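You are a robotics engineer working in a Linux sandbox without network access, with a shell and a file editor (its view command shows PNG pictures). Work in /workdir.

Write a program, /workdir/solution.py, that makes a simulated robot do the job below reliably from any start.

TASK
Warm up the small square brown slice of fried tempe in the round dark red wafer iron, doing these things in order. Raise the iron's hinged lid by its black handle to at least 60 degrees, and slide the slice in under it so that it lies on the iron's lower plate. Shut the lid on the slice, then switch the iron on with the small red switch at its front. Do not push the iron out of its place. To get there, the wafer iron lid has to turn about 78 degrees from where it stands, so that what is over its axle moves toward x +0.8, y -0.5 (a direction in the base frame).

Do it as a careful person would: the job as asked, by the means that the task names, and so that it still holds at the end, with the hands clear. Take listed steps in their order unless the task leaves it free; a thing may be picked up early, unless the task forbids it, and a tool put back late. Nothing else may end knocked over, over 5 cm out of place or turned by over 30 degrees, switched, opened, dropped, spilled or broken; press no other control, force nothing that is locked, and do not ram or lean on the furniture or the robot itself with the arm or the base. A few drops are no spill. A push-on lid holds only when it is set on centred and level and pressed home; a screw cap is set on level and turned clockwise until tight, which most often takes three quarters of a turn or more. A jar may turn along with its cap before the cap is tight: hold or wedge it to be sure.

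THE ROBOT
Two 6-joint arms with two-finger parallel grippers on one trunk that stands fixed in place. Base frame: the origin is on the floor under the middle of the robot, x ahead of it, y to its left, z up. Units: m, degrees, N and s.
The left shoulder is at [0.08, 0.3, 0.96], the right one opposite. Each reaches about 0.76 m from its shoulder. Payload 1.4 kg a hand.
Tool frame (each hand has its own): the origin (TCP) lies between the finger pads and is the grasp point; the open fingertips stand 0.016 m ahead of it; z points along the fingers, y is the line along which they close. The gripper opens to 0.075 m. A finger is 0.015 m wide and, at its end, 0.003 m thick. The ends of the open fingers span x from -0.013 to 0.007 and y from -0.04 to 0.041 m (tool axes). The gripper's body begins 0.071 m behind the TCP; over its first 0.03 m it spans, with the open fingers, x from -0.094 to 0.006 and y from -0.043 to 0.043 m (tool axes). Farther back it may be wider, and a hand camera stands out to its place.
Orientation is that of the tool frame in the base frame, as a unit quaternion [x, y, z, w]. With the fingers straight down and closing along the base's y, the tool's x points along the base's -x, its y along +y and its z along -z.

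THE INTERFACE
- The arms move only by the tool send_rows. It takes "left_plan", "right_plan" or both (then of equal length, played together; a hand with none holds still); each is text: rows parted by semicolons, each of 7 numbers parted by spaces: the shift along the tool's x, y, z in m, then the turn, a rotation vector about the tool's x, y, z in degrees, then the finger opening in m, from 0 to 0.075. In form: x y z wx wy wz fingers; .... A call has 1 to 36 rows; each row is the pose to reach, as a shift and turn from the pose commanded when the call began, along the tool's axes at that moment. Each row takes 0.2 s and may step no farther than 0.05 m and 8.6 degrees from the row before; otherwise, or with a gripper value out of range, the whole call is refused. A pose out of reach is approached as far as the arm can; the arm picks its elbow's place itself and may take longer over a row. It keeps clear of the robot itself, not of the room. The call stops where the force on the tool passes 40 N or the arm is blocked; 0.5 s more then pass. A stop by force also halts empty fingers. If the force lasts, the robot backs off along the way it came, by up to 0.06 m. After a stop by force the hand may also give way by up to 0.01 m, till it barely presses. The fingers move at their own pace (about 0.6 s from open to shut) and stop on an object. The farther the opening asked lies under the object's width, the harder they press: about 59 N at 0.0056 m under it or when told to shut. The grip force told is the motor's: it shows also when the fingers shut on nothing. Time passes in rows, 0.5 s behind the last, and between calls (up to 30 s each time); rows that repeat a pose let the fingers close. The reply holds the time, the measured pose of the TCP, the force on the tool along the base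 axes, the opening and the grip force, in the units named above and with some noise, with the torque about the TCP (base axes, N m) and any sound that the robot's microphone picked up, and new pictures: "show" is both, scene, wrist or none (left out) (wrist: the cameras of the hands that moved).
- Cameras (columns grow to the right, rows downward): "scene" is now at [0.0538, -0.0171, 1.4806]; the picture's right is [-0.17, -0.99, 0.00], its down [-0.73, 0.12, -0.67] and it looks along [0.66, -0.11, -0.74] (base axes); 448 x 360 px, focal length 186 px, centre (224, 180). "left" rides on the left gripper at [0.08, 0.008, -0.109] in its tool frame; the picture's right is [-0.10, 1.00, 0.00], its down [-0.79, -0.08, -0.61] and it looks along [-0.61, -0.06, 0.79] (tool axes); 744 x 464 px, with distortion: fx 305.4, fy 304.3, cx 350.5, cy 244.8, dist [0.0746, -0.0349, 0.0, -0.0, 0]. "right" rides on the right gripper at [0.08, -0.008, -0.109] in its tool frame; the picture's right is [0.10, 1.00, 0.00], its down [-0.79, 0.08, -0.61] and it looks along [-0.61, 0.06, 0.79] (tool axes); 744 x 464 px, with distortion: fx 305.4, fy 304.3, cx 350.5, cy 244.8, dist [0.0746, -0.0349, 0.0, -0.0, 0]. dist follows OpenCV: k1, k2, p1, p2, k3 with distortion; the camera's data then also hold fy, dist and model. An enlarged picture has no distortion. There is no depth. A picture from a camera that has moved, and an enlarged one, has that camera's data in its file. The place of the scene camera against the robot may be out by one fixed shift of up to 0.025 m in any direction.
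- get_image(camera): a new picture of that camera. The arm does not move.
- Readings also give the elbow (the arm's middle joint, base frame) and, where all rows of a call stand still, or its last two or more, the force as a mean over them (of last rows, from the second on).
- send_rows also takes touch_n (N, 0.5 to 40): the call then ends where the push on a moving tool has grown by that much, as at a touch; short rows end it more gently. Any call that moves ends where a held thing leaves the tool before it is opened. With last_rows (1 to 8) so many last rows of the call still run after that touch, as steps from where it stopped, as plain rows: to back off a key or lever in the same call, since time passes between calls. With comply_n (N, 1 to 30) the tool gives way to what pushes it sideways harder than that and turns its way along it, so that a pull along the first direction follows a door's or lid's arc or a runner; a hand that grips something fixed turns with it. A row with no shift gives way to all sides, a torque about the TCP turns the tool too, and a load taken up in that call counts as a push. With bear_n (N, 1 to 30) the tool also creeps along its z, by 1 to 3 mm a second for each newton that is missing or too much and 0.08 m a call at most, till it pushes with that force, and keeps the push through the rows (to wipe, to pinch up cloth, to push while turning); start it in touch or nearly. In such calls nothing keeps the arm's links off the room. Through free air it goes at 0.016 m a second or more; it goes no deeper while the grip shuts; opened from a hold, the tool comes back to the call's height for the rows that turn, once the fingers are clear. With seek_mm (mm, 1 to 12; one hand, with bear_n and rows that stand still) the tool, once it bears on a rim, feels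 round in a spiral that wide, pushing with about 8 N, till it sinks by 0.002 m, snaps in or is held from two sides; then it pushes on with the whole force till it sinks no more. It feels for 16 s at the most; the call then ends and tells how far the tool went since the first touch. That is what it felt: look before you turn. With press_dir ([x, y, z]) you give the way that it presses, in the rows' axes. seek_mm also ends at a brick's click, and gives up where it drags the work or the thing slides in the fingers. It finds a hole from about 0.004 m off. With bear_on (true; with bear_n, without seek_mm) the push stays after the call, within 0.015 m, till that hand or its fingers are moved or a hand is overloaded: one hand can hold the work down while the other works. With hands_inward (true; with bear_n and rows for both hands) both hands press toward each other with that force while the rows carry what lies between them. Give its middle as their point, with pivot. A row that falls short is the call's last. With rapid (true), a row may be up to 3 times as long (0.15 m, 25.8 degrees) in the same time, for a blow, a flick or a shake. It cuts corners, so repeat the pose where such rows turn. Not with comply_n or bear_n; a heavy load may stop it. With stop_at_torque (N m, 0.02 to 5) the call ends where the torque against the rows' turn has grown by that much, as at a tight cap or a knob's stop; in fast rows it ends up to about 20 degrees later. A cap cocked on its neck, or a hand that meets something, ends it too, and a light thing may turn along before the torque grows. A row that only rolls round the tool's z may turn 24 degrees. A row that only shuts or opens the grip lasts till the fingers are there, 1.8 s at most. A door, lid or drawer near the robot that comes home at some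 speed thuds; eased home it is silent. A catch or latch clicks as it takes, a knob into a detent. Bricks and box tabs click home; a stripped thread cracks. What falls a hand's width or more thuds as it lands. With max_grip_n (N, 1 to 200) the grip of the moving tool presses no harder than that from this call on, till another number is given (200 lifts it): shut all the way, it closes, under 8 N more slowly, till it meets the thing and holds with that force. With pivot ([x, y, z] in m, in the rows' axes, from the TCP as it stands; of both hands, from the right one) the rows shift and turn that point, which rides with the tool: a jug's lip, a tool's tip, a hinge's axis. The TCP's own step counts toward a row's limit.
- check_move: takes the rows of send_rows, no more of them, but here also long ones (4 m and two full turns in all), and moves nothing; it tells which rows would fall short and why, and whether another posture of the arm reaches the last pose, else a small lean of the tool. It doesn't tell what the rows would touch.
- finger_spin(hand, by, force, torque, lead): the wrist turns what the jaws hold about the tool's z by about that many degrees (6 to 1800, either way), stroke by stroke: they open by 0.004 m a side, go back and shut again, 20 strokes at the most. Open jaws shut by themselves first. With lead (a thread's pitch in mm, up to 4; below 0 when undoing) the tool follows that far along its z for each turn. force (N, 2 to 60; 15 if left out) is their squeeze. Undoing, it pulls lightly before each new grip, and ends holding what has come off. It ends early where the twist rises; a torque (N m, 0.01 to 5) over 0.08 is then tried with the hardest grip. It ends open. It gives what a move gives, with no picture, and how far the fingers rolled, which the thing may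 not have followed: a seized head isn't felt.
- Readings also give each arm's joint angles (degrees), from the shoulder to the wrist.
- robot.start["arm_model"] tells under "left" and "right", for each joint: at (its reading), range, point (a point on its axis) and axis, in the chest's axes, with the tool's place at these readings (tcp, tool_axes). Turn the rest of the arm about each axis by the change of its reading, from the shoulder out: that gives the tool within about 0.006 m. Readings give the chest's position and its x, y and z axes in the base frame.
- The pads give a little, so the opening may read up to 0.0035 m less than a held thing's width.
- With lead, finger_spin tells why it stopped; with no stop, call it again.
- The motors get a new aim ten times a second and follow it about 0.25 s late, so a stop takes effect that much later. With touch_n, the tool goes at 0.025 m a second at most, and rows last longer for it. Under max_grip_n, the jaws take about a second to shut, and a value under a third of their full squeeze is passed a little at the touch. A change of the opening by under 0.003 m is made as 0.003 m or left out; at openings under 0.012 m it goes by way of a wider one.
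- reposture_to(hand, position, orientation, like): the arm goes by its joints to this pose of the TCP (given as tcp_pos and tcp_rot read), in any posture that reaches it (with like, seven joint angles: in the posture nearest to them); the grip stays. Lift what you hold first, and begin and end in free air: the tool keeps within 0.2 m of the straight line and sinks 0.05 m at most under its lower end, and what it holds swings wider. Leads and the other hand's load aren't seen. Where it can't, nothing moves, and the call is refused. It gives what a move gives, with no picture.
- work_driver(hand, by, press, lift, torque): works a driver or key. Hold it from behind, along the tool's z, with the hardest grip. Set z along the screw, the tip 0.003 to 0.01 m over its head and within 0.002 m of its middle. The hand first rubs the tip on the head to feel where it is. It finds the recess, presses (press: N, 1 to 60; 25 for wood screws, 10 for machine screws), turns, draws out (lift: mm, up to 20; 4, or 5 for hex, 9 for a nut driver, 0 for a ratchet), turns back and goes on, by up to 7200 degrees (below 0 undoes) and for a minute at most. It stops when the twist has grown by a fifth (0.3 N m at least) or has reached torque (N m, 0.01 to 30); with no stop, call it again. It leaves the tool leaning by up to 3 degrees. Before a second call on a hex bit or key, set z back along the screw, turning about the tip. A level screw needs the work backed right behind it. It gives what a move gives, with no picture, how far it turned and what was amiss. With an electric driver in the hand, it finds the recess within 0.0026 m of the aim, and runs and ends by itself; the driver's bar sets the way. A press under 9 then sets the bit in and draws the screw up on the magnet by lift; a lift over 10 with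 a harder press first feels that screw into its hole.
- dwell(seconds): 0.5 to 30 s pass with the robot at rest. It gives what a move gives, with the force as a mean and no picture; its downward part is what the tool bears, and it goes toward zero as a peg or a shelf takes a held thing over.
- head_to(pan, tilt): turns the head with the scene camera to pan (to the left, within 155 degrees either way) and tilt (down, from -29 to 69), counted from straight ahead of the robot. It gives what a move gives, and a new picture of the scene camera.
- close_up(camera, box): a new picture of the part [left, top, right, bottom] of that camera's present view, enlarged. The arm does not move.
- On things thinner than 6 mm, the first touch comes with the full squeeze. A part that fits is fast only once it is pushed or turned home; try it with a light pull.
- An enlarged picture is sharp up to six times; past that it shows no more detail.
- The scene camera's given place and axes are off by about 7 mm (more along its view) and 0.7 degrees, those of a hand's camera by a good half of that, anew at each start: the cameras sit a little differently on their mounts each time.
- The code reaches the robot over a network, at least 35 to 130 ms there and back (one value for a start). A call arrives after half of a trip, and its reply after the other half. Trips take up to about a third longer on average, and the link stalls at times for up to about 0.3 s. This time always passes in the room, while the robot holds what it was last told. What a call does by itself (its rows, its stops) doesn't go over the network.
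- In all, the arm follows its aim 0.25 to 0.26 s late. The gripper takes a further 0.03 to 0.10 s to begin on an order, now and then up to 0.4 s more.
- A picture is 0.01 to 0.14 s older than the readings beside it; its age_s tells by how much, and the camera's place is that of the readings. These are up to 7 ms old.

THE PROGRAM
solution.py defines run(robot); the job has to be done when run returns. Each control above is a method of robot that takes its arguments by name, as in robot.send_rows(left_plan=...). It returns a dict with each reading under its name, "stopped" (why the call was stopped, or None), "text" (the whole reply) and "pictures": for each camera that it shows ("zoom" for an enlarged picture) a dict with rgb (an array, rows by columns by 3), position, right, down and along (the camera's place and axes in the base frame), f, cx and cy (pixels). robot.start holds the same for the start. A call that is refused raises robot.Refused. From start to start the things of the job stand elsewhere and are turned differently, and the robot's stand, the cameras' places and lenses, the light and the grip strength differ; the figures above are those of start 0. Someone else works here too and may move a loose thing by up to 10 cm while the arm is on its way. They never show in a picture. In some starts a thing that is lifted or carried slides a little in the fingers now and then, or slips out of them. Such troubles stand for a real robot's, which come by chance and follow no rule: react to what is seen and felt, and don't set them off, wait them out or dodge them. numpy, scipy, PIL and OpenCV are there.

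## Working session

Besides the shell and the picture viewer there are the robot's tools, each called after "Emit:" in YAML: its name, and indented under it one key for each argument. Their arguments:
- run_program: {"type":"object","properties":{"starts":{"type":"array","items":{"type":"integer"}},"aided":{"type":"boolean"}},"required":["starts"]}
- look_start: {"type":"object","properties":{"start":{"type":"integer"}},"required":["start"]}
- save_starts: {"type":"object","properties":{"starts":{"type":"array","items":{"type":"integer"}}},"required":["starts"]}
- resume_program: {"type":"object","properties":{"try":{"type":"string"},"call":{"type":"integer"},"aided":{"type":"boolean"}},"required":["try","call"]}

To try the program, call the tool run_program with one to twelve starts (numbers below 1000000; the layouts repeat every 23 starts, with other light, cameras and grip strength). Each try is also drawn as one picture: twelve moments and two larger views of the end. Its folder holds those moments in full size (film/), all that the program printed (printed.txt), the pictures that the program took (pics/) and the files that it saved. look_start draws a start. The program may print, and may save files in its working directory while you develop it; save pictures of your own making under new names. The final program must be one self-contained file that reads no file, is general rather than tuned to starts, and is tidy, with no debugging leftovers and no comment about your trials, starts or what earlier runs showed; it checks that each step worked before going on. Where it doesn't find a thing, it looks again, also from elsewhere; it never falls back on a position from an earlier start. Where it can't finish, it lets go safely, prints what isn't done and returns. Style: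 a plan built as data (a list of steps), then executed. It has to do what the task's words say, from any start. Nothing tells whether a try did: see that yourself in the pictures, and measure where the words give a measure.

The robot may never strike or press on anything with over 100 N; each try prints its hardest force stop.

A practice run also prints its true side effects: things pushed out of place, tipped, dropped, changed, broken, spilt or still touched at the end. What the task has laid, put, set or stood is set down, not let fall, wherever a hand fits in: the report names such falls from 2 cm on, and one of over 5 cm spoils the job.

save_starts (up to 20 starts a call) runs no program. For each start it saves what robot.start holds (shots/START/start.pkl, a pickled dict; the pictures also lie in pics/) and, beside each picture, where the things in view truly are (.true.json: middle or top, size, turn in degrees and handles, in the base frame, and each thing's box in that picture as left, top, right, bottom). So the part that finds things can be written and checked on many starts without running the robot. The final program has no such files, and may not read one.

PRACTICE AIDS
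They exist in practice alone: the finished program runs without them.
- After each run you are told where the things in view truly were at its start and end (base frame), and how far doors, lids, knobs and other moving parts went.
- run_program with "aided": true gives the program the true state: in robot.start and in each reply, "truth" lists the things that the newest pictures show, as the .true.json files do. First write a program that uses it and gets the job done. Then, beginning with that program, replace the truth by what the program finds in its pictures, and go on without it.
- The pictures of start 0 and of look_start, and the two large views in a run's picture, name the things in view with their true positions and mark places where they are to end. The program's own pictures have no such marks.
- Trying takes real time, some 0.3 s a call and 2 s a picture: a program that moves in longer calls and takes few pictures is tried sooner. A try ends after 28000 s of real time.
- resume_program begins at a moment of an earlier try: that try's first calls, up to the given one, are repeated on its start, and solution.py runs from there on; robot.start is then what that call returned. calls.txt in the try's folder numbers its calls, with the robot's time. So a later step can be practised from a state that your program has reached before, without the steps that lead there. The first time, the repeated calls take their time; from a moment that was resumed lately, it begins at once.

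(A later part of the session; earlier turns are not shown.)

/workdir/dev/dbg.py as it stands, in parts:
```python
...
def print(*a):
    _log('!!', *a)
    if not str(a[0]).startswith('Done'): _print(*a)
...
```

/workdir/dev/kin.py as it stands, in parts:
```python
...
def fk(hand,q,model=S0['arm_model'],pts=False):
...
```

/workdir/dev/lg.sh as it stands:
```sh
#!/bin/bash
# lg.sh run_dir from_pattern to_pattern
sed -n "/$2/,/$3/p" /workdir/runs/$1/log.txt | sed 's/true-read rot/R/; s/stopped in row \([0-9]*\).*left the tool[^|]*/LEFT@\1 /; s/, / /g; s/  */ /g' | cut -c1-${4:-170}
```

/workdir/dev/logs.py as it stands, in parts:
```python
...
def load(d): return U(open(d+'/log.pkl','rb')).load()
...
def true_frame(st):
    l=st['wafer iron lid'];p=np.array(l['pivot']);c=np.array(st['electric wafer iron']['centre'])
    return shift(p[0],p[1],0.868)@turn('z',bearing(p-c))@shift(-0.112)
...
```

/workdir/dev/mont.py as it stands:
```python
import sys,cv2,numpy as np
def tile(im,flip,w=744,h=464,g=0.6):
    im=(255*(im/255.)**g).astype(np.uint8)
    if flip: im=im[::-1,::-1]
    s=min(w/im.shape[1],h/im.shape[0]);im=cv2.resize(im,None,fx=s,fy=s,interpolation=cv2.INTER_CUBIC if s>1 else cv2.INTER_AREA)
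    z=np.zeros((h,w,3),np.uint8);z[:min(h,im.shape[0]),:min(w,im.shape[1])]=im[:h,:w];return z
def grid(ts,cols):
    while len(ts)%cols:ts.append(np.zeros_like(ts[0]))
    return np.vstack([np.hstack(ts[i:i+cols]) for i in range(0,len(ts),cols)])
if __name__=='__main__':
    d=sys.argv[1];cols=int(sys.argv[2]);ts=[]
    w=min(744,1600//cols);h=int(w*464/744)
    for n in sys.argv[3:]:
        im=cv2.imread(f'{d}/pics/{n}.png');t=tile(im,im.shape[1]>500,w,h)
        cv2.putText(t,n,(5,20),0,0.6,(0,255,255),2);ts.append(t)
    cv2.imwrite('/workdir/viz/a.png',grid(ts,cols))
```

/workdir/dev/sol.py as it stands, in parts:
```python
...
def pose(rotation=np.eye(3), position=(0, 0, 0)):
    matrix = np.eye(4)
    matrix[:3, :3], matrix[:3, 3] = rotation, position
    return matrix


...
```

```bash
cd /workdir/dev; cat logs.py t3.py t.py kin.py; python3 -c "
import pickle
s=pickle.load(open('/workdir/shots/19/start.pkl','rb'))
m=s['arm_model']['right']
for k in m: print(k,m[k])
"
```

```text
import pickle,sys,importlib
import sol
from sol import *
class U(pickle.Unpickler):
    def find_class(s,m,n):
        if n in('Part','Sighting'): return getattr(sol,n)
        return super().find_class(m,n)
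def load(d): return U(open(d+'/log.pkl','rb')).load()
def mkview(src):
    p,a,k=src;a=list(a)
    if len(a)>1:a[1]=[Part(*x) for x in a[1]]
    return View(p,*a,**k)
def true_frame(st):
    l=st['wafer iron lid'];p=np.array(l['pivot']);c=np.array(st['electric wafer iron']['centre'])
    return shift(p[0],p[1],0.868)@turn('z',bearing(p-c))@shift(-0.112)
def overlay(v,src,fr,lid,rocker=-12,S=1):
    im=src[0]['rgb'][...,::-1].copy();im=(255*(im/255.)**.6).astype(np.uint8)
    pts,solid,normals=red_borders(v,fr,lid);px=v.project(apply(fr,pts));pl,found=find_borders(v,px,normals,3)
    ok=found&(np.abs(((pl-px)*normals).sum(1))<1.5)
    for p,o,f in zip(px,ok,found):cv2.circle(im,tuple(int(round(x)) for x in p),1,(0,255,0) if o else (0,255,255) if f else (255,0,0),-1)
    return im[::-1,::-1].copy() if im.shape[1]>500 else cv2.resize(im,(744,464))
from logs import *
import mont,sys
L,F=load(sys.argv[1]);ts=[];want=[int(x) for x in sys.argv[2:]]
for w in want:
    c=[f for f in F if f[0]=='fit_iron' and f[1]==w];name,n,src,a,k,r,st=max(c,key=lambda f:f[5][2])
    v=mkview(src);t=overlay(v,src,r[0],r[1],st.get('wafer iron switch',{}).get('now',-12));cv2.putText(t,'%d %.2f'%(n,r[2]),(5,20),0,0.6,(0,255,255),2);ts.append(t)
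cv2.imwrite('../viz/a.png',mont.grid(ts,2))
from sol import *
import pickle,kin,time
np.set_printoptions(precision=0,suppress=True,linewidth=200)
def frame_true(i):
    p,u,v=kin.iron(i);return shift(p[0],p[1],0.868)@turn('z',bearing(-u))@shift(-0.112)
class R:pass
for i in range(23):
    r=R();r.start=pickle.load(open(f'../shots/{i}/start.pkl','rb'));j=Job(r);F=frame_true(i);j.left.frame=j.right.frame=F
    L,A=j.left,j.right;sl=kin.truth(i)['fried tempe slice'];j.slice=apply(inv(F),sl['centre']);j.lid=77
    b=lambda a,*T:''.join('y' if a.joints.reach(t) else '(%.0f)'%(1000*distance(a.joints.nearest(t),t)) for t in T)
    bf=lambda back,h=0:F@tool_pose(SWITCH_TOUCH + (0, 0, h), -5, 18, 90, TIP_MIDDLE) @ shift(z=-back)
    t0=time.time();hd,p,o=j.choose_grasp(sl['yaw']-bearing(F[:,0]));H=j.choose_place();t0=time.time()-t0
    pl=(apply(H,TIP_CORNER)*1000,round(np.degrees(np.arcsin(-H[2,2]))),b(L,*[F@shift(*-s*unit(H[:2,2]),h-PLATE_HEIGHT)@H for s,h in((.13,.09),(.02,.085),(0,.075))]))
    print(i,b(A,F@tool_pose((-0.138,-0.12,0.162),80,50),shift(z=0.045)@j.handle_pose(0,0.065),j.handle_pose(0,0.055),j.handle_pose(0)@shift(z=-.07),*[j.handle_pose(a) for a in(-4,0,20,40,60,77)]),
      b(L,F@j.over_slice(j.outward(j.slice)-8,50,.01,.13)),round(hd-j.outward(j.slice)),round(wrap(hd-sl['yaw']+bearing(F[:,0]),90)),p,o,pl,b(L,bf(.08,.06),bf(.065,.015),bf(.035),bf(0),bf(.11)),'%.1fs'%t0)
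import numpy as np, pickle, json
from scipy.spatial.transform import Rotation as Rot
from scipy.optimize import least_squares
S0=pickle.load(open('/workdir/shots/0/start.pkl','rb'))
CH=np.array([0,0,0.96])
IDX=[0,1,3,4,5,6]
def fk(hand,q,model=S0['arm_model'],pts=False):
    m=model[hand]
    R=np.eye(3);t=np.zeros(3);P=[]
    for k,i in enumerate(IDX):
        p=np.array(m['point'][i]);a=np.array(m['axis'][i]);a=a/np.linalg.norm(a)
        P.append(R@p+t+CH)
        Ri=Rot.from_rotvec(a*np.radians(q[k]-m['at'][i])).as_matrix()
        t=t+R@(p-Ri@p);R=R@Ri
    pos=R@np.array(m['tcp'])+t+CH
    Rt=R@np.array(m['tool_axes']).T
    return (pos,Rt,P) if pts else (pos,Rt)
def lims(hand):
    r=np.array(S0['arm_model'][hand]['range'])[IDX];return r[:,0],r[:,1]
def ik(hand,pos,R,q0=None):
    lo,hi=lims(hand)
    if q0 is None:q0=np.array(S0['arm_model'][hand]['at'])[IDX]
    def res(q):
        p,Rt=fk(hand,q)
        return np.r_[(p-pos)*1000,Rot.from_matrix(Rt@R.T).as_rotvec()*200]
    r=least_squares(res,np.clip(q0,lo+.01,hi-.01),bounds=(lo,hi),max_nfev=60)
    return r.x,np.linalg.norm(r.fun)
def truth(i):
    T={}
    for c in('scene','left','right'):
        for t in json.load(open(f'/workdir/shots/{i}/pics/000_{c}.true.json'))['things']:T[t['name']]=t
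    return T
def iron(i):
    T=truth(i);l=T['wafer iron lid']
    p=np.array(l['pivot']);h=np.array(l['handles'][0]);u=h-p;u[2]=0;u/=np.linalg.norm(u)
    v=np.array([u[1],-u[0],0])
    return p,u,v
if __name__=='__main__':
    np.set_printoptions(precision=4,suppress=True,linewidth=200)
    for i in range(23):
        T=truth(i);p,u,v=iron(i)
        f=lambda x:np.array([(np.array(x)-p)@u,(np.array(x)-p)@v,x[2]])
        sw=T.get('wafer iron switch')
        print(i,p,'yaw %.1f'%np.degrees(np.arctan2(-u[1],-u[0])),'lidc',f(T['wafer iron lid']['centre']),'h',f(T['wafer iron lid']['handles'][0]),'sw',f(sw['pivot']) if sw else None,'slice',f(T['fried tempe slice']['centre'])[:2],'jug',f(T['batter jug']['centre'])[:2], f(T['wafer iron']['top']) if 'wafer iron' in T else '')
at [-0.09, 7.92, 0.0, 118.28, 53.13, 89.68, -0.24]
range [[-148.0, 173.0], [-88.0, 118.0], [0.0, 0.0], [2.0, 175.0], [-88.0, 88.0], [2.0, 178.0], [-118.0, 118.0]]
point [[0.06, -0.3, -0.0409], [0.08, -0.3, 0.0], [0.08, -0.3, 0.0], [0.1164, -0.3001, 0.2615], [0.3495, -0.3004, 0.1652], [0.3899, -0.3005, 0.0917], [0.3508, -0.3003, 0.0559]]
axis [[0.0, 0.0, 1.0], [0.0016, 1.0, 0.0], [0.0, 0.0, 0.0], [0.0016, 1.0, 0.0], [0.0016, 1.0, 0.0], [-0.9999, 0.0016, -0.0118], [0.0118, 0.0056, -0.9999]]
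slides [False, False, False, False, False, False, False]
tcp [0.3084, -0.2996, -0.0756]
tool_axes [[-0.9999, -0.0026, -0.0118], [-0.0026, 1.0, 0.0056], [0.0118, 0.0056, -0.9999]]
```

```bash
ls /workdir/runs/012_start19 /workdir/runs/012_start19/film; cd /workdir/dev; python3 t3.py ../runs/012_start19 12 15 80 83
```

```text
/workdir/runs/012_start19:
calls.txt
film
film.png
log.pkl
log.txt
pics
printed.txt
solution.py

/workdir/runs/012_start19/film:
00_0s.png
01_10s.png
02_21s.png
03_38s.png
04_50s.png
05_71s.png
06_82s.png
07_98s.png
08_112s.png
09_134s.png
10_151s.png
11_174s.png
```

View /workdir/viz/a.png

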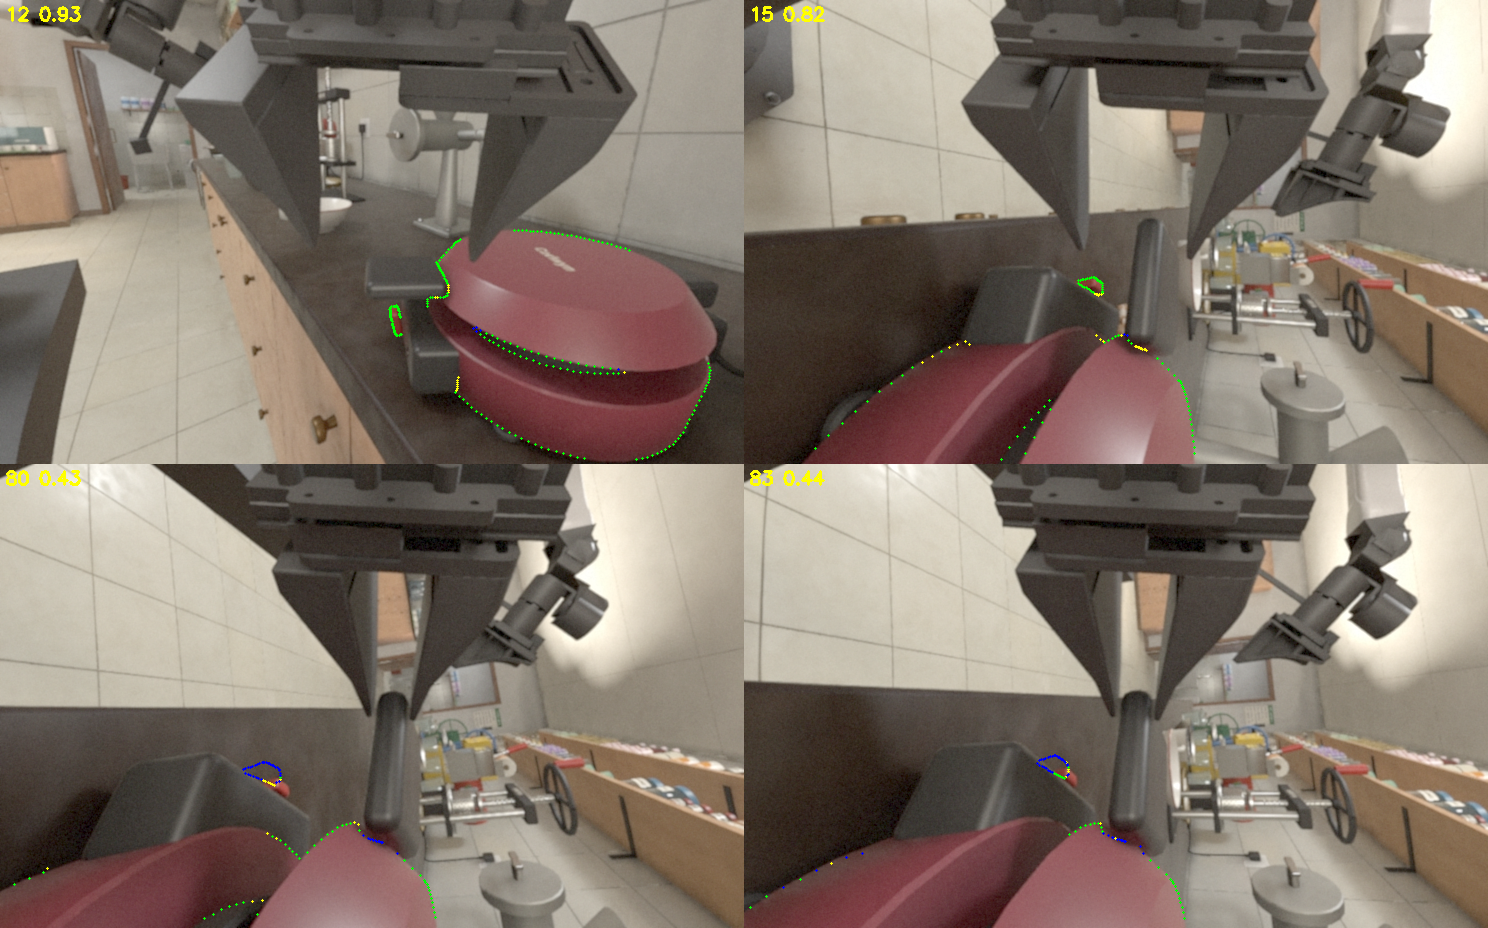

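```bash
cd /workdir/dev; cat > err.py <<'E'
from logs import *
import kin,glob,os
np.set_printoptions(precision=1,suppress=True,linewidth=220)
def data(d,minshare=0.7,mincount=80):
    L,F=load(d);rep={n:r for n,_,_,r in L};cal={n:k for n,_,k,_ in L};out={}
    for name,n,src,a,k,r,st in F:
        if name!='fit_iron' or 'wafer iron lid' not in st: continue
        h=cal[n].get('camera')
        if h not in('left','right') or r[2]<minshare or r[3]<mincount: continue
        R=rep[n];tool=pose(Rotation.from_quat(R[h+'_tcp_rot']).as_matrix(),R[h+'_tcp_pos'])
        T=true_frame(st);true=T@inv(r[0])@tool
        if n not in out or out[n][-1]<r[2]: out[n]=(n,h,np.array(R[h+'_joint angles'])[kin.IDX],tool,true,r[3],r[2])
    return list(out.values())
if __name__=='__main__':
  for d in sys.argv[1:]:
    print(d)
    for n,h,q,tool,true,c,s in data(d):
        p,Rt=kin.fk(h,q)
        print(n,h[0],np.round(q).astype(int),'pos',(true-tool)[:3,3]*1000,'rot',Rotation.from_matrix(true[:3,:3]@tool[:3,:3].T).as_rotvec(degrees=True),'fk-read',(p-tool[:3,3])*1000,c,round(s,2))
E
python3 err.py ../runs/011_start0 ../runs/012_start12 ../runs/012_start19
```

```text
../runs/011_start0
../runs/012_start12Traceback (most recent call last):
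  File "/workdir/dev/err.py", line 17, in <module>
    for n,h,q,tool,true,c,s in data(d):
                               ~~~~^^^
  File "/workdir/dev/err.py", line 10, in data
    R=rep[n];tool=pose(Rotation.from_quat(R[h+'_tcp_rot']).as_matrix(),R[h+'_tcp_pos'])
                                          ~^^^^^^^^^^^^^^
KeyError: 'right_tcp_rot'
```

```bash
cd /workdir/dev; python3 - <<'E'
import re
s=open('err.py').read()
s=s.replace("h=cal[n].get('camera')","h=cal[n].get('camera') or ([x[:-5] for x in cal[n] if x.endswith('_plan')]+[None])[0]").replace("R=rep[n];","R=rep[n] if h+'_tcp_rot' in rep[n] else rep[n-1];")
open('err.py','w').write(s)
E
python3 err.py ../runs/011_start0 ../runs/012_start12 ../runs/012_start19
```

```text
../runs/011_start0
7 r [ 15 -13 106  51  70 -26] pos [0.7 4.7 1.7] rot [-2.3 -1.4 -1.6] fk-read [-0.  -0.3 -0.2] 184 0.86
15 l [24 10 93 36 83 -9] pos [  3.7   7.1 -10. ] rot [ 3.7  4.1 -1.5] fk-read [0.1 0.2 0.4] 207 0.81
17 l [ 40  26  85  34 125  47] pos [  3.1  13.7 -15.3] rot [ 3.4  4.3 -2. ] fk-read [0.2 0.2 0.3] 123 0.81
28 l [44 43 51 32 90  0] pos [  7.7  13.3 -23.8] rot [ 3.7  2.3 -1.7] fk-read [ 0.  -0.1  0.3] 130 0.78
29 l [44 56 33 38 89  0] pos [ -0.4  13.5 -23.2] rot [ 3.6  2.3 -1.6] fk-read [0.4 0.2 0.7] 126 0.84
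30 l [44 56 39 32 89  0] pos [  1.3  12.8 -23.3] rot [ 3.8  2.3 -1.8] fk-read [-0.2 -0.1 -0.2] 81 0.79
32 l [44 36 56 35 89  0] pos [  5.9  11.5 -24. ] rot [ 3.9  2.4 -1.7] fk-read [ 0.1 -0.1 -0.5] 185 0.86
38 r [ 28  -4 154 -49  68 -84] pos [-1.1  0.8  6.5] rot [-2.1 -0.4 -2.8] fk-read [-0.3  0.1  0. ] 80 0.71
40 r [ 30   4 158 -61  72 -90] pos [-1.4  2.6  3.6] rot [-1.1 -1.1 -1.3] fk-read [ 0.  -0.1 -0.5] 80 0.8
48 l [ 62  11 138 -37 114 -79] pos [ 17.   5. -20.] rot [ 5.9  2.9 -2. ] fk-read [ 0.3 -0.   0.2] 207 0.82
49 l [ 60  18 138 -46 112 -79] pos [ 16.3   4.7 -19.7] rot [ 6.7  3.  -2.1] fk-read [-0.1  0.2  0.2] 216 0.76
../runs/012_start12
12 r [  6 -13 106  53  68 -31] pos [ 0.7 -3.4 -4.4] rot [-1.8  1.6  0.1] fk-read [0.4 0.2 0.2] 214 0.85
15 r [ 18 -14 169 -54  67 -95] pos [ 8.9 -2.2 -9.5] rot [-0.8  2.6  0.2] fk-read [ 0.  -0.1 -0. ] 90 0.75
26 l [29 21 80 39 83 -8] pos [-0.7  0.   2.2] rot [ 2.1 -1.2 -2. ] fk-read [0.1 0.  0.1] 282 0.92
38 l [45 25 93  7 88  2] pos [ 0.3  1.  -2.1] rot [ 2.2 -1.8 -1.4] fk-read [ 0.4  0.5 -0.5] 255 0.89
40 l [45 51 50 23 88  2] pos [ 0.5  2.6 -5. ] rot [ 1.4 -2.3 -1.5] fk-read [-0.4 -0.  -0.5] 122 0.81
42 l [46 59 36 29 88  2] pos [ 1.2  2.6 -5.2] rot [ 1.3 -2.4 -1.6] fk-read [-0.5 -0.4 -0.3] 126 0.89
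44 l [46 59 36 28 88  2] pos [ 1.1  2.7 -5.2] rot [ 1.3 -2.4 -1.6] fk-read [0.4 0.4 0.2] 130 0.84
46 l [46 59 38 27 88  2] pos [ 1.4  2.7 -5. ] rot [ 1.5 -2.2 -1.6] fk-read [-0.5 -0.4  0.3] 134 0.77
48 l [46 59 38 27 88  2] pos [ 1.5  2.7 -5.2] rot [ 1.5 -2.1 -1.6] fk-read [-0.4 -0.4  0.2] 131 0.76
53 l [46 41 62 21 87  2] pos [-2.2 -0.4 -4.7] rot [ 1.8 -2.2 -1.7] fk-read [-0.2 -0.1 -0. ] 189 0.87
63 r [ 19  -9 158 -49  64 -87] pos [ 7.5 -0.5 -7.7] rot [-1.9  2.7 -1.5] fk-read [-0.1 -0.  -0.1] 89 0.72
74 l [ 58  18 131 -40 106 -81] pos [ 0.9 -3.6  0.8] rot [ 2.9 -1.1 -0.9] fk-read [-0.4 -0.3 -0.1] 256 0.88
76 l [ 56  28 129 -49 103 -83] pos [-0.6 -3.4  1.9] rot [ 3.8 -0.8 -2. ] fk-read [ 0.   0.3 -0.2] 245 0.84
../runs/012_start19
12 r [ 13 -17 110  50  71 -25] pos [  1.1  -5.  -12.2] rot [0.4 5.2 1.5] fk-read [-0.  -0.3 -0.6] 218 0.93
15 r [ 27 -20 172 -52  77 -96] pos [ 14.1  -1.5 -26.9] rot [-2.8  5.1  2.8] fk-read [-0.2  0.  -0.6] 96 0.82
26 l [25  9 96 36 84 -9] pos [ 2.8 -2.5 -5.6] rot [ 3.   1.4 -0.4] fk-read [-0.1 -0.1 -0.2] 192 0.88
38 l [46 22 93 11 89  1] pos [ 1.5  3.7 -9.7] rot [3.7 0.  0.1] fk-read [-0.1  0.   0.2] 193 0.76
40 l [47 49 51 24 88  1] pos [  1.4   4.  -13.6] rot [ 2.4 -1.1 -0. ] fk-read [-0.2  0.   0.5] 110 0.79
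42 l [47 61 30 34 88  1] pos [  1.4   4.1 -13.8] rot [ 2.5 -1.   0. ] fk-read [-0.2 -0.3 -0. ] 98 0.84
44 l [47 60 35 30 88  2] pos [  1.1   4.8 -14.1] rot [ 2.5 -0.9 -0.1] fk-read [ 0.  -0.2  0.3] 85 0.81
46 l [47 60 34 31 88  2] pos [  1.1   5.1 -14.2] rot [ 2.5 -0.9 -0.3] fk-read [-0.2  0.1  0.2] 86 0.8
48 l [47 60 30 33 88  2] pos [  1.3   4.3 -13.6] rot [ 2.5 -1.1  0.1] fk-read [ 0.  -0.1  0.4] 110 0.85
50 l [47 60 37 28 88  2] pos [  0.8   4.6 -14. ] rot [ 2.6 -0.9 -0.1] fk-read [-0.3 -0.3  0. ] 81 0.78
57 l [46 22 94 10 88  2] pos [ 1.6  3.5 -9.6] rot [ 3.5 -0.2  0.2] fk-read [ 0.3  0.1 -0.1] 209 0.79
59 l [47 49 51 24 88  2] pos [  1.3   4.1 -13.8] rot [ 2.4 -1.1  0.1] fk-read [-0.1 -0.1 -0.5] 109 0.81
61 l [47 60 30 34 88  2] pos [  1.2   4.1 -13.8] rot [ 2.5 -1.   0.1] fk-read [0.1 0.  0.6] 94 0.83
63 l [47 60 34 30 88  2] pos [  1.2   5.  -13.9] rot [ 2.5 -0.9 -0.1] fk-read [0.6 0.5 0.5] 80 0.77
69 l [47 60 34 31 88  2] pos [  1.2   5.  -14.6] rot [ 2.5 -0.9 -0.3] fk-read [ 0.5 -0.  -0.1] 85 0.79
72 l [47 43 57 26 88  2] pos [ -0.8   2.5 -14.6] rot [ 2.5 -1.  -0.4] fk-read [ 0.3 -0.1  0.3] 130 0.86
94 l [ 56  11 142 -46 100 -84] pos [ 4.2  0.8 -7.9] rot [ 3.6 -0.1  0.3] fk-read [ 0.2 -0.   0.8] 220 0.79
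96 l [ 55  22 138 -54  98 -84] pos [ 4.4 -0.4 -6.7] rot [ 5.7  0.4 -0.8] fk-read [ 0.1  0.  -0.1] 203 0.7
114 l [ 55  13 144 -52 100 -85] pos [ 3.  -0.  -8.2] rot [ 3.5 -0.2  0.3] fk-read [-0.4 -0.  -0.7] 215 0.7
```

```bash
cd /workdir/dev; cat > err2.py <<'E'
from err import *
def T(h,q):
    p,R=kin.fk(h,q);return pose(R,p)
def resid(h,x,rows):
    out=[]
    for n,_,q,tool,true,c,s in rows:
        P=T(h,q+x[:6])@inv(T(h,q))@tool
        out.append(np.r_[(true-P)[:3,3]*1000-x[6:9],Rotation.from_matrix(true[:3,:3]@P[:3,:3].T).as_rotvec(degrees=True)])
    return np.array(out)
for d in sys.argv[1:]:
    D=data(d)
    for h in('left','right'):
        rows=[r for r in D if r[1]==h]
        f=lambda x,rows:np.r_[(resid(h,x,rows)/[1.5,1.5,1.5,.6,.6,.6]).ravel(),x[:6]/2,x[6:]/2]
        x=least_squares(f,np.zeros(9),args=(rows,)).x
        print(d,h,x)
        R=resid(h,x,rows)
        for i,r in enumerate(rows):
            xi=least_squares(f,np.zeros(9),args=(rows[:i],)).x if i else np.zeros(9)
            print('  ',r[0],R[i],' predicted from earlier',resid(h,xi,[r])[0])
E
python3 err2.py ../runs/011_start0 ../runs/012_start12 ../runs/012_start19
```

```text
../runs/011_start0 left [-0.6  2.4 -2.1  4.7 -1.2 -2.2  8.1  3.7  0.4]
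   15 [ 1.2 -2.4  3.   1.4 -0.1  0.2]  predicted from earlier [  3.7   7.1 -10.    3.7   4.1  -1.5]
   17 [ 0.7  1.3  0.3 -0.6 -0.5 -0.5]  predicted from earlier [ 1.6  4.8 -2.5 -1.2  0.7 -1. ]
   28 [ 1.8  0.6 -1.1 -0.5 -0.6 -0.1]  predicted from earlier [-0.5  1.1 -2.6 -0.4  0.4 -0.3]
   29 [-5.1 -0.9  0.7 -0.5 -0.6  0. ]  predicted from earlier [-7.  -1.2  0.9 -0.4  0.2 -0.2]
   30 [-3.4 -1.7  0.8 -0.4 -0.6 -0.1]  predicted from earlier [-2.7 -1.4  0.9 -0.2  0.1 -0.2]
   32 [-0.2 -0.6 -2.7 -0.2 -0.5  0. ]  predicted from earlier [ 0.9  0.9 -3.5  0.   0.1 -0.1]
   48 [ 5.1  3.2 -1.4  0.1  1.3 -0.7]  predicted from earlier [ 7.4  6.3 -3.5  0.3  1.8 -0.9]
   49 [ 4.4  2.7  0.6  1.   1.4 -0.9]  predicted from earlier [ 5.3  3.2  0.2  1.2  1.5 -1. ]
../runs/011_start0 right [ 1.2 -0.3  0.3 -0.4  3.1 -0.3 -1.1  3.4  2.4]
   7 [ 0.1  3.5  0.1  0.2 -0.2 -1.1]  predicted from earlier [ 0.7  4.7  1.7 -2.3 -1.4 -1.6]
   38 [-0.3 -1.8  2.2 -1.6  0.6 -1. ]  predicted from earlier [ 0.4 -5.1  2.2 -3.  -0.1 -1.1]
   40 [-0.3  0.2 -1.  -0.6 -0.2  0.5]  predicted from earlier [-0.3  0.5 -1.8 -1.  -0.3  0.8]
../runs/012_start12 left [-0.2  1.  -1.   0.3 -0.2 -3.3 -4.   0.1  0.8]
   26 [-2.  -1.4  3.7  0.5 -0.2  0.4]  predicted from earlier [-0.7  0.   2.2  2.1 -1.2 -2. ]
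   38 [-1.1  0.6  0.1  0.2 -0.1  0.4]  predicted from earlier [ 1.2  1.4 -4.   0.4 -0.  -0.2]
   40 [-0.2  1.  -1.1 -0.6 -0.6  0.2]  predicted from earlier [ 1.5  2.4 -4.7 -0.7 -0.6 -0.3]
   42 [ 0.9  0.6 -1.  -0.7 -0.6  0.1]  predicted from earlier [ 1.6  1.3 -2.6 -0.8 -0.7 -0.2]
   44 [ 0.8  0.6 -0.8 -0.7 -0.6  0.1]  predicted from earlier [ 0.9  0.9 -1.7 -0.7 -0.6 -0.1]
   46 [ 1.   0.7 -0.8 -0.4 -0.4  0.1]  predicted from earlier [ 0.9  0.8 -1.2 -0.3 -0.3 -0.1]
   48 [ 1.1  0.7 -0.9 -0.4 -0.4  0.1]  predicted from earlier [ 0.8  0.6 -1.2 -0.2 -0.3 -0.1]
   53 [-3.2 -1.4 -1.3 -0.1 -0.4  0.1]  predicted from earlier [-3.5 -1.9 -1.2  0.1 -0.3 -0.1]
   74 [ 1.  -0.5  0.2  0.3  0.7  0.1]  predicted from earlier [ 1.9 -2.4  0.4  0.6  0.8 -0.1]
   76 [-0.5 -0.8  2.2  1.3  1.1 -1. ]  predicted from earlier [-0.6 -1.   2.5  1.5  1.2 -1.1]
../runs/012_start12 right [ 0.2  1.8 -1.6  2.3  1.2 -0.4  1.3 -0.9  0.2]
   12 [-0.1  0.1 -0.7 -0.4 -0.6  0.2]  predicted from earlier [ 0.7 -3.4 -4.4 -1.8  1.6  0.1]
   15 [ 1.3 -1.  -0.8  0.5  0.6  1.1]  predicted from earlier [ 5.3 -0.3 -2.6  0.5  1.5  1.2]
   63 [-0.4  0.4  1.6 -0.6  0.6 -0.6]  predicted from earlier [-0.5  0.7  2.3 -0.6  0.7 -0.8]
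../runs/012_start19 left [ 0.1  1.7 -1.2  1.4  1.3 -2.  -0.9  0.4  0.4]
   26 [ 0.9 -6.3  1.3  0.2  0.9  0.4]  predicted from earlier [ 2.8 -2.5 -5.6  3.   1.4 -0.4]
   38 [-1.3  1.   0.3  0.8  0.4  0.5]  predicted from earlier [ 0.7  7.4 -0.1  1.1 -0.1  0.2]
   40 [-0.5  0.6 -0.4 -0.5 -0.6  0.1]  predicted from earlier [ 1.   3.5 -0.8 -0.6 -1.1 -0.1]
   42 [ 0.4 -0.   0.2 -0.5 -0.5  0.3]  predicted from earlier [ 0.9  1.6 -0.2 -0.5 -0.8  0.1]
   44 [ 0.2  0.5 -0.1 -0.5 -0.4  0.1]  predicted from earlier [ 0.3  1.7 -0.5 -0.4 -0.6 -0.1]
   46 [ 0.2  0.8 -0.3 -0.5 -0.4 -0. ]  predicted from earlier [ 0.1  1.7 -0.5 -0.4 -0.5 -0.2]
   48 [ 0.1  0.2  0.4 -0.5 -0.6  0.3]  predicted from earlier [-0.   0.8  0.3 -0.3 -0.6  0.2]
   50 [-0.2  0.4 -0.1 -0.4 -0.4  0.1]  predicted from earlier [-0.3  0.8 -0.3 -0.2 -0.4 -0. ]
   57 [-1.3  1.   0.5  0.6  0.3  0.5]  predicted from earlier [-1.3  1.4  0.4  0.8  0.3  0.4]
   59 [-0.5  0.8 -0.5 -0.5 -0.6  0.3]  predicted from earlier [-0.5  1.  -0.7 -0.4 -0.5  0.1]
   61 [ 0.2 -0.1  0.1 -0.5 -0.5  0.3]  predicted from earlier [ 0.1  0.2 -0.  -0.3 -0.4  0.2]
   63 [ 0.3  0.7  0.1 -0.4 -0.4  0.2]  predicted from earlier [ 0.2  0.9 -0.1 -0.3 -0.3 -0. ]
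   69 [ 0.3  0.7 -0.7 -0.4 -0.4 -0. ]  predicted from earlier [ 0.2  0.9 -0.8 -0.2 -0.3 -0.2]
   72 [-2.9 -0.7 -2.2 -0.4 -0.5 -0.1]  predicted from earlier [-2.8 -0.7 -2.2 -0.2 -0.3 -0.3]
   94 [ 1.4  1.  -0.3  0.5  0.5 -0.2]  predicted from earlier [ 2.7 -0.2 -0.7  0.8  0.6 -0.3]
   96 [ 1.8 -0.5  2.2  2.6  1.  -1.3]  predicted from earlier [ 2.3 -1.1  2.1  2.8  1.1 -1.4]
   114 [ 0.2  0.3 -0.4  0.4  0.4 -0.2]  predicted from earlier [ 0.2  0.3 -0.5  0.4  0.4 -0.2]
../runs/012_start19 right [-2.2  4.3 -2.6  4.5 -3.4 -1.8  3.3 -1.8 -1.9]
   12 [-0.6 -0.   0.4 -0.3 -0.7  0.4]  predicted from earlier [  1.1  -5.  -12.2   0.4   5.2   1.5]
   15 [ 2.4 -1.  -1.5  0.6  0.4  1.2]  predicted from earlier [ 9.4  0.7 -6.2  0.2  1.5  1.7]
```

```bash
cd /workdir/dev; ./lg.sh 012_start19 '< pick_slice' '< slice_is_on' | grep -v get_image | cut -c1-150 | head -48
```

```text
< pick_slice 
#36 t54.6 l n4 [0.5106 0.0235 0.9713] F [-1.5 0.0 -4.9] o 0.0295 5.4 q [ 34 27 81 27 100 14] |lid 74.3 sw -12.0 sl [0.513 0.023 0.951]
#37 t57.2 l n10 [0.4266 -0.0891 0.9774] F [3.7 -3.7 -0.1] o 0.0295 6.0 q [46 22 93 11 89 1] |lid 74.3 sw -12.0 sl [0.432 -0.089 0.955]
 iron@38 share 0.76 n 193 lid 72.4 tcp [-138. 42.5 99.7] moved [-1.5 4. 5.3] R [3.7 0. 0.1] pos [ 1.5 3.7 -9.7]
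#39 t59.9 l n8 [0.4996 -0.1762 0.9863] F [-5.4 7.2 -2.9] o 0.0295 5.6 q [47 49 51 24 88 1] |lid 74.3 sw -12.0 sl [0.506 -0.178 0.963]
 iron@40 share 0.79 n 110 lid 73.0 tcp [-29.3 10.4 104.7] moved [-0.5 0.3 1.7] R [ 2.4 -1.1 -0. ] pos [ 1.4 4. -13.6]
#41 t61.7 l n4 [0.5134 -0.1923 0.9738] F [-6.3 7.2 -3.2] o 0.0295 6.2 q [47 61 30 34 88 1] |lid 74.3 sw -12.0 sl [0.519 -0.193 0.95]
 iron@42 share 0.84 n 98 lid 72.9 tcp [-8.9 4.8 92. ] moved [ 0.1 -0.4 0.3] R [ 2.5 -1. 0. ] pos [ 1.4 4.1 -13.8]
< overhang 0.007732680615283573
#43 t64.4 l n4 [0.5123 -0.1951 0.9548] F [0.5 -1.1 0.4] o 0.0285 5.2 q [47 60 35 30 88 2] |lid 74.3 sw -12.0 sl [0.518 -0.195 0.931]
 iron@44 share 0.81 n 85 lid 72.8 tcp [-8.9 2.2 72.7] moved [-0.4 -0.5 -0.2] R [ 2.5 -0.9 -0.1] pos [ 1.1 4.8 -14.1]
#45 t65.8 l n3 [0.5108 -0.1935 0.9565] F [-2.5 3.4 -1.4] o 0.0285 5.9 q [47 60 34 31 88 2] |lid 74.3 sw -12.0 sl [0.516 -0.193 0.933]
 iron@46 share 0.80 n 86 lid 72.9 tcp [-11.3 3. 74.3] moved [-0.3 0.3 -0.1] R [ 2.5 -0.9 -0.3] pos [ 1.1 5.1 -14.2]
#47 t67.3 l n3 [0.5119 -0.1949 0.979] F [-6.4 7.3 -1.9] o 0.0285 5.9 q [47 60 30 33 88 2] |lid 74.3 sw -12.0 sl [0.518 -0.196 0.956]
 iron@48 share 0.85 n 110 lid 73.0 tcp [-9. 1.8 97.4] moved [0.4 0.4 0.6] R [ 2.5 -1.1 0.1] pos [ 1.3 4.3 -13.6]
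#49 t69.2 l n5 [0.5121 -0.1957 0.9543] F [5.7 -6.0 2.9] o 0.0285 6.1 q [47 60 37 28 88 2] |lid 74.3 sw -12.0 sl [0.517 -0.196 0.931]
 iron@50 share 0.78 n 81 lid 72.9 tcp [-8.9 1.2 72.3] moved [-0.3 -1.1 -0.4] R [ 2.6 -0.9 -0.1] pos [ 0.8 4.6 -14. ]
!! the left hand does not get to its place
#51 t70.9 l n4 [0.472 -0.1528 0.9824] F [7.1 -8.9 1.9] o 0.0285 6.5 q [47 41 63 22 88 2] |lid 74.3 sw -12.0 sl [0.477 -0.153 0.959]
#52 t74.8 l n16 [0.3597 0.3012 1.0576] F [2.1 -1.1 0.4] o 0.0285 6.4 q [ 0 -23 114 44 90 0] |lid 74.3 sw -12.0 sl [0.361 0.301 1.042]
 iron@53 share 0.94 n 592 lid 73.3 tcp [ 0.2 -0.2 -0.2] moved [ 0.2 -0.2 -0.2] R [-0.7 0.7 -0.3] pos [ -5.2 -25.8 -11.7]
#54 t76.3 l n1 [0.3597 0.3012 1.0577] F [1.6 -0.2 0.6] o 0.0285 6.5 q [ 0 -23 114 44 90 0] |lid 74.3 sw -12.0 sl [0.361 0.301 1.042]
#55 t80.6 l n18 [0.4127 -0.035 0.9921] F [-2.9 5.0 -1.0] o 0.0285 6.2 q [ 44 12 103 13 91 4] |lid 74.3 sw -12.0 sl [0.418 -0.034 0.973]
#56 t82.2 l n5 [0.4227 -0.0928 0.9819] F [-3.5 3.8 -1.0] o 0.0285 6.2 q [46 22 94 10 88 2] |lid 74.3 sw -12.0 sl [0.428 -0.092 0.961]
 iron@57 share 0.79 n 209 lid 72.1 tcp [-139. 37.2 104.3] moved [0.6 0.2 1.8] R [ 3.5 -0.2 0.2] pos [ 1.6 3.5 -9.6]
#58 t85.0 l n8 [0.498 -0.1755 0.9853] F [-5.7 6.1 -2.3] o 0.0285 6.3 q [47 49 51 24 88 2] |lid 74.3 sw -12.0 sl [0.504 -0.176 0.963]
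 iron@59 share 0.81 n 109 lid 72.7 tcp [-31.2 10.2 103.5] moved [-0.7 -0. 0.5] R [ 2.4 -1.1 0.1] pos [ 1.3 4.1 -13.8]
#60 t87.1 l n4 [0.5129 -0.1915 0.9741] F [-7.0 8.1 -1.9] o 0.0285 5.9 q [47 60 30 34 88 2] |lid 74.3 sw -12.0 sl [0.518 -0.192 0.951]
 iron@61 share 0.83 n 94 lid 72.8 tcp [-10. 5. 92.3] moved [ 0. -0.6 0.3] R [ 2.5 -1. 0.1] pos [ 1.2 4.1 -13.8]
< overhang 0.004744943192678337
#62 t89.4 l n5 [0.5125 -0.1953 0.9544] F [6.6 -6.1 1.3] o 0.0285 6.5 q [47 60 34 30 88 2] |lid 74.3 sw -12.0 sl [0.518 -0.195 0.931]
 iron@63 share 0.77 n 80 lid 73.0 tcp [-8.7 2.4 72.5] moved [-0.3 -0.2 0. ] R [ 2.5 -0.9 -0.1] pos [ 1.2 5. -13.9]
#64 t91.1 l n3 [0.5125 -0.1951 0.9545] F [4.9 -3.9 0.8] o 0.0285 6.3 q [47 60 34 30 88 2] |lid 74.3 sw -12.0 sl [0.518 -0.195 0.931]
 iron@65 share 0.75 n 79 lid 73.0 tcp [-8.7 2.6 72.4] moved [ 0.1 0.1 -0.1] R [ 2.5 -0.9 -0.1] pos [ 1.3 5. -14.1]
#66 t92.5 l n3 [0.5121 -0.1948 0.9547] F [3.3 -2.3 0.1] o 0.0285 6.0 q [47 60 34 30 88 2] |lid 74.3 sw -12.0 sl [0.518 -0.195 0.931]
 iron@67 share 0.76 n 78 lid 73.0 tcp [-9.3 2.5 72.2] moved [-0.2 -0.1 -0.4] R [ 2.5 -0.9 -0.2] pos [ 1.2 5. -14.5]
#68 t94.1 l n3 [0.5096 -0.1936 0.9568] F [4.6 -3.7 0.3] o 0.0285 6.0 q [47 60 34 31 88 2] |lid 74.3 sw -12.0 sl [0.515 -0.194 0.933]
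 iron@69 share 0.79 n 85 lid 72.9 tcp [-12.1 2.2 74.2] moved [-0. 0.2 -0.1] R [ 2.5 -0.9 -0.3] pos [ 1.2 5. -14.6]
< home_in 
#70 t95.7 l n3 [0.5099 -0.1942 0.9599] F [4.7 -3.0 0.4] o 0.0505 0.1 q [47 60 33 32 88 2] |lid 74.3 sw -12.0 sl [0.515 -0.194 0.931]
#71 t97.8 l n7 [0.4792 -0.1567 0.9938] F [4.3 -5.1 0.9] o 0.0505 0.2 q [47 43 57 26 88 2] |lid 74.3 sw -12.0 sl [0.515 -0.194 0.931]
 iron@72 share 0.86 n 130 lid 73.0 tcp [-58.1 12.9 111.2] moved [-0.7 -1.8 -1.2] R [ 2.5 -1. -0.4] pos [ -0.8 2.5 -14.6]
 slice@72 [ 0. 0. 62.7] -> (array([-8.5 0.5 61.9]) 168 0.51) err [-2.9 0.5 -1.1] yaw -89
< place_slice 
#73 t99.7 l n4 [0.4438 -0.1169 1.0416] F [6.2 -6.1 1.8] o 0.0505 0.0 q [47 28 71 26 88 2] |lid 74.3 sw -12.0 sl [0.515 -0.194 0.931]
#74 t103.3 l n15 [0.3608 0.299 1.0624] F [-0.2 0.0 -0.2] o 0.0505 0.0 q [ 0 -23 113 44 90 0] |lid 74.3 sw -12.0 sl [0.515 -0.194 0.931]
< load_slice 
< slice_is_on_plate True
```

```bash
cd /workdir/dev; ./lg.sh 012_start19 '< lid_is_shut' '< iron_is_on' | grep -v get_image | sed 's/ sl \[.*//' | cut -c1-150 | head -44
```

```text
< lid_is_shut True
!! Done: shut the lid.
#92 t134.3 l n17 [0.3673 -0.0192 1.0016] F [-4.4 6.3 -0.2] o 0.0 0.1 q [ 56 -1 141 -33 101 -84] |lid 0.1 sw -12.0
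#93 t135.7 l n4 [0.3774 -0.035 0.9587] F [-0.6 0.3 2.0] o 0.0 0.0 q [ 56 11 142 -46 100 -84] |lid 0.1 sw -12.0
 iron@94 share 0.79 n 220 lid -0.2 tcp [-209. 24.9 82.8] moved [ 3.5 -2.5 3.3] R [ 3.7 -0.1 0.3] pos [ 4.2 0.9 -7.9]
 iron@94 share 0.79 n 220 lid -0.2 tcp [-208.9 24.8 82.8] moved [-1.5 7.8 0. ] R [ 3.6 -0.1 0.3] pos [ 4.2 0.8 -7.9]
 iron@94 share 0.79 n 219 lid -0.2 tcp [-209. 25. 82.9] moved [ 7.3 -16.2 2.1] R [ 3.7 -0.1 0.2] pos [ 4.2 1. -7.8]
#95 t138.1 l n5 [0.3923 -0.051 0.9273] F [-3.1 2.8 2.5] o 0.0 0.0 q [ 55 22 138 -54 98 -84] |lid 0.1 sw -12.0
 iron@96 share 0.70 n 203 lid -0.3 tcp [-186.4 21.3 52.6] moved [ 2.1 -2.5 2.1] R [ 5.7 0.4 -0.8] pos [ 4.4 -0.4 -6.7]
 switch@96 False
#97 t140.4 l n6 [0.4142 -0.0696 0.9198] F [-2.7 1.8 1.0] o 0.0 0.0 q [ 54 28 132 -56 98 -84] |lid 0.1 sw -12.0
 iron@98 share 0.55 n 129 lid -0.5 tcp [-157.3 20.4 42.9] moved [ 0.9 -0.9 -0.2] R [ 3.7 0.7 -0.8] pos [ 4.2 -1.1 -8.9]
 switch@98 False
< home_in 
#99 t142.0 l n3 [0.4199 -0.0732 0.9218] F [-1.0 -0.7 3.0] o 0.0 0.1 q [ 54 28 130 -54 98 -86] |lid 0.1 sw -12.0
#100 t143.0 l n2 [0.4206 -0.0743 0.9209] F [-4.4 3.5 2.1] o 0.0 0.1 q [ 54 29 130 -54 98 -86] |lid 0.3 sw -11.8
#101 t144.1 l n2 [0.4207 -0.0743 0.9208] F [-5.0 5.2 2.4] o 0.0 0.1 q [ 54 29 130 -54 98 -86] |lid 0.2 sw -11.6
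#102 t145.1 l n2 [0.4209 -0.0746 0.9206] F [-7.1 7.4 4.5] o 0.0 0.1 q [ 54 29 130 -54 98 -86] |lid -0.0 sw -11.1
#103 t146.1 l n2 [0.4215 -0.0749 0.9212] F [-8.1 8.9 4.4] o 0.0 0.1 q [ 54 29 130 -54 98 -86] |lid 0.0 sw -6.7
#104 t147.1 l n2 [0.4253 -0.0783 0.9228] F [-7.8 8.0 3.4] o 0.0 0.0 q [ 53 30 128 -54 98 -86] heard: click |lid -0.0 sw 12.0
#105 t148.9 l n6 [0.3974 -0.0451 0.9238] F [3.4 -2.0 -2.7] o 0.0 0.2 q [ 54 22 139 -55 99 -86] |lid 0.0 sw 12.0
 iron@106 share 0.53 n 152 lid -0.5 tcp [-186.5 30.6 46.9] moved [-1. 2. -1.8] R [ 3.6 0.4 -0.1] pos [ 5.1 0. -8.9]
 iron@106 share 0.53 n 152 lid -0.5 tcp [-186.5 30.6 46.9] moved [-1. 2. -1.8] R [ 3.6 0.4 -0.1] pos [ 5.1 -0. -8.9]
!! the left hand has lost sight of the iron
#107 t151.0 l n3 [0.3973 -0.0451 0.925] F [2.5 -0.6 -3.3] o 0.022 0.1 q [ 54 22 139 -55 99 -85] |lid 0.0 sw 12.0
#108 t152.4 l n4 [0.3486 0.0005 0.9473] F [3.2 -3.3 -2.4] o 0.022 0.0 q [ 56 7 154 -55 101 -85] |lid 0.0 sw 12.0
#109 t156.7 l n18 [0.3591 0.2835 1.0559] F [-1.8 -1.0 -3.7] o 0.022 0.1 q [ 5 -27 119 39 93 -3] |lid 0.0 sw 12.0
#110 t157.7 l n2 [0.3603 0.2999 1.0581] F [-1.9 -0.8 -3.9] o 0.022 0.0 q [ 0 -23 114 44 90 0] |lid 0.0 sw 12.0
 iron@111 share 0.87 n 235 lid -0.6 tcp [-1. -0. -0.1] moved [-1. -0. -0.1] R [-0.2 0.6 -0.6] pos [ -4.3 -26.2 -13. ]
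#112 t162.2 l n17 [0.3657 -0.0128 0.9948] F [-3.6 5.4 1.4] o 0.0 2.9 q [ 55 0 144 -39 100 -84] |lid 0.0 sw 12.0
#113 t163.6 l n4 [0.3756 -0.0277 0.9515] F [-0.7 1.5 2.5] o 0.0 2.7 q [ 55 13 144 -52 100 -85] |lid 0.0 sw 12.0
 iron@114 share 0.70 n 214 lid -0.4 tcp [-216.1 28.6 75.4] moved [-4.5 -2.5 -2. ] R [ 3.5 -0.2 0.4] pos [ 2.9 -0.1 -8.1]
 iron@114 share 0.70 n 215 lid -0.4 tcp [-216.1 28.5 75.4] moved [-8.4 7.5 0.1] R [ 3.5 -0.2 0.4] pos [ 2.8 -0.1 -8.1]
 iron@114 share 0.70 n 215 lid -0.4 tcp [-216.1 28.6 75.3] moved [ -1. -15.9 -3.6] R [ 3.5 -0.2 0.3] pos [ 3. -0. -8.2]
#115 t166.7 l n5 [0.3947 -0.0527 0.9292] F [-3.4 2.9 2.4] o 0.0 2.6 q [ 54 21 138 -53 98 -85] |lid 0.0 sw 12.0
 iron@116 share 0.61 n 178 lid -0.6 tcp [-184. 21. 53.4] moved [ 2.2 -2. 1.8] R [ 5. 0.3 -0.5] pos [ 3.7 -1.4 -7.8]
 switch@116 True
#117 t168.5 l n4 [0.353 -0.0062 0.9495] F [2.8 -2.1 -2.3] o 0.0 2.8 q [ 56 7 152 -53 99 -85] |lid 0.0 sw 12.0
#118 t172.8 l n18 [0.3595 0.2826 1.0534] F [-2.7 0.1 -3.2] o 0.0 2.3 q [ 5 -26 119 39 93 -3] |lid 0.0 sw 12.0
#119 t173.8 l n2 [0.3589 0.3001 1.0587] F [-4.1 -0.1 -4.9] o 0.0 3.0 q [ 0 -24 114 44 90 0] |lid 0.0 sw 12.0
< switch_on 
 iron@120 share 0.87 n 235 lid -0.6 tcp [-0. -0. -0.1] moved [-0. -0. -0.1] R [-0.1 0.5 -0.7] pos [ -4.4 -26.2 -13.1]
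< watch_iron 
< lid_is_shut True
```

```bash
cd /workdir/dev; python3 t3.py ../runs/012_start19 42 44 96 98 106 116
```

```text
(no output)
```

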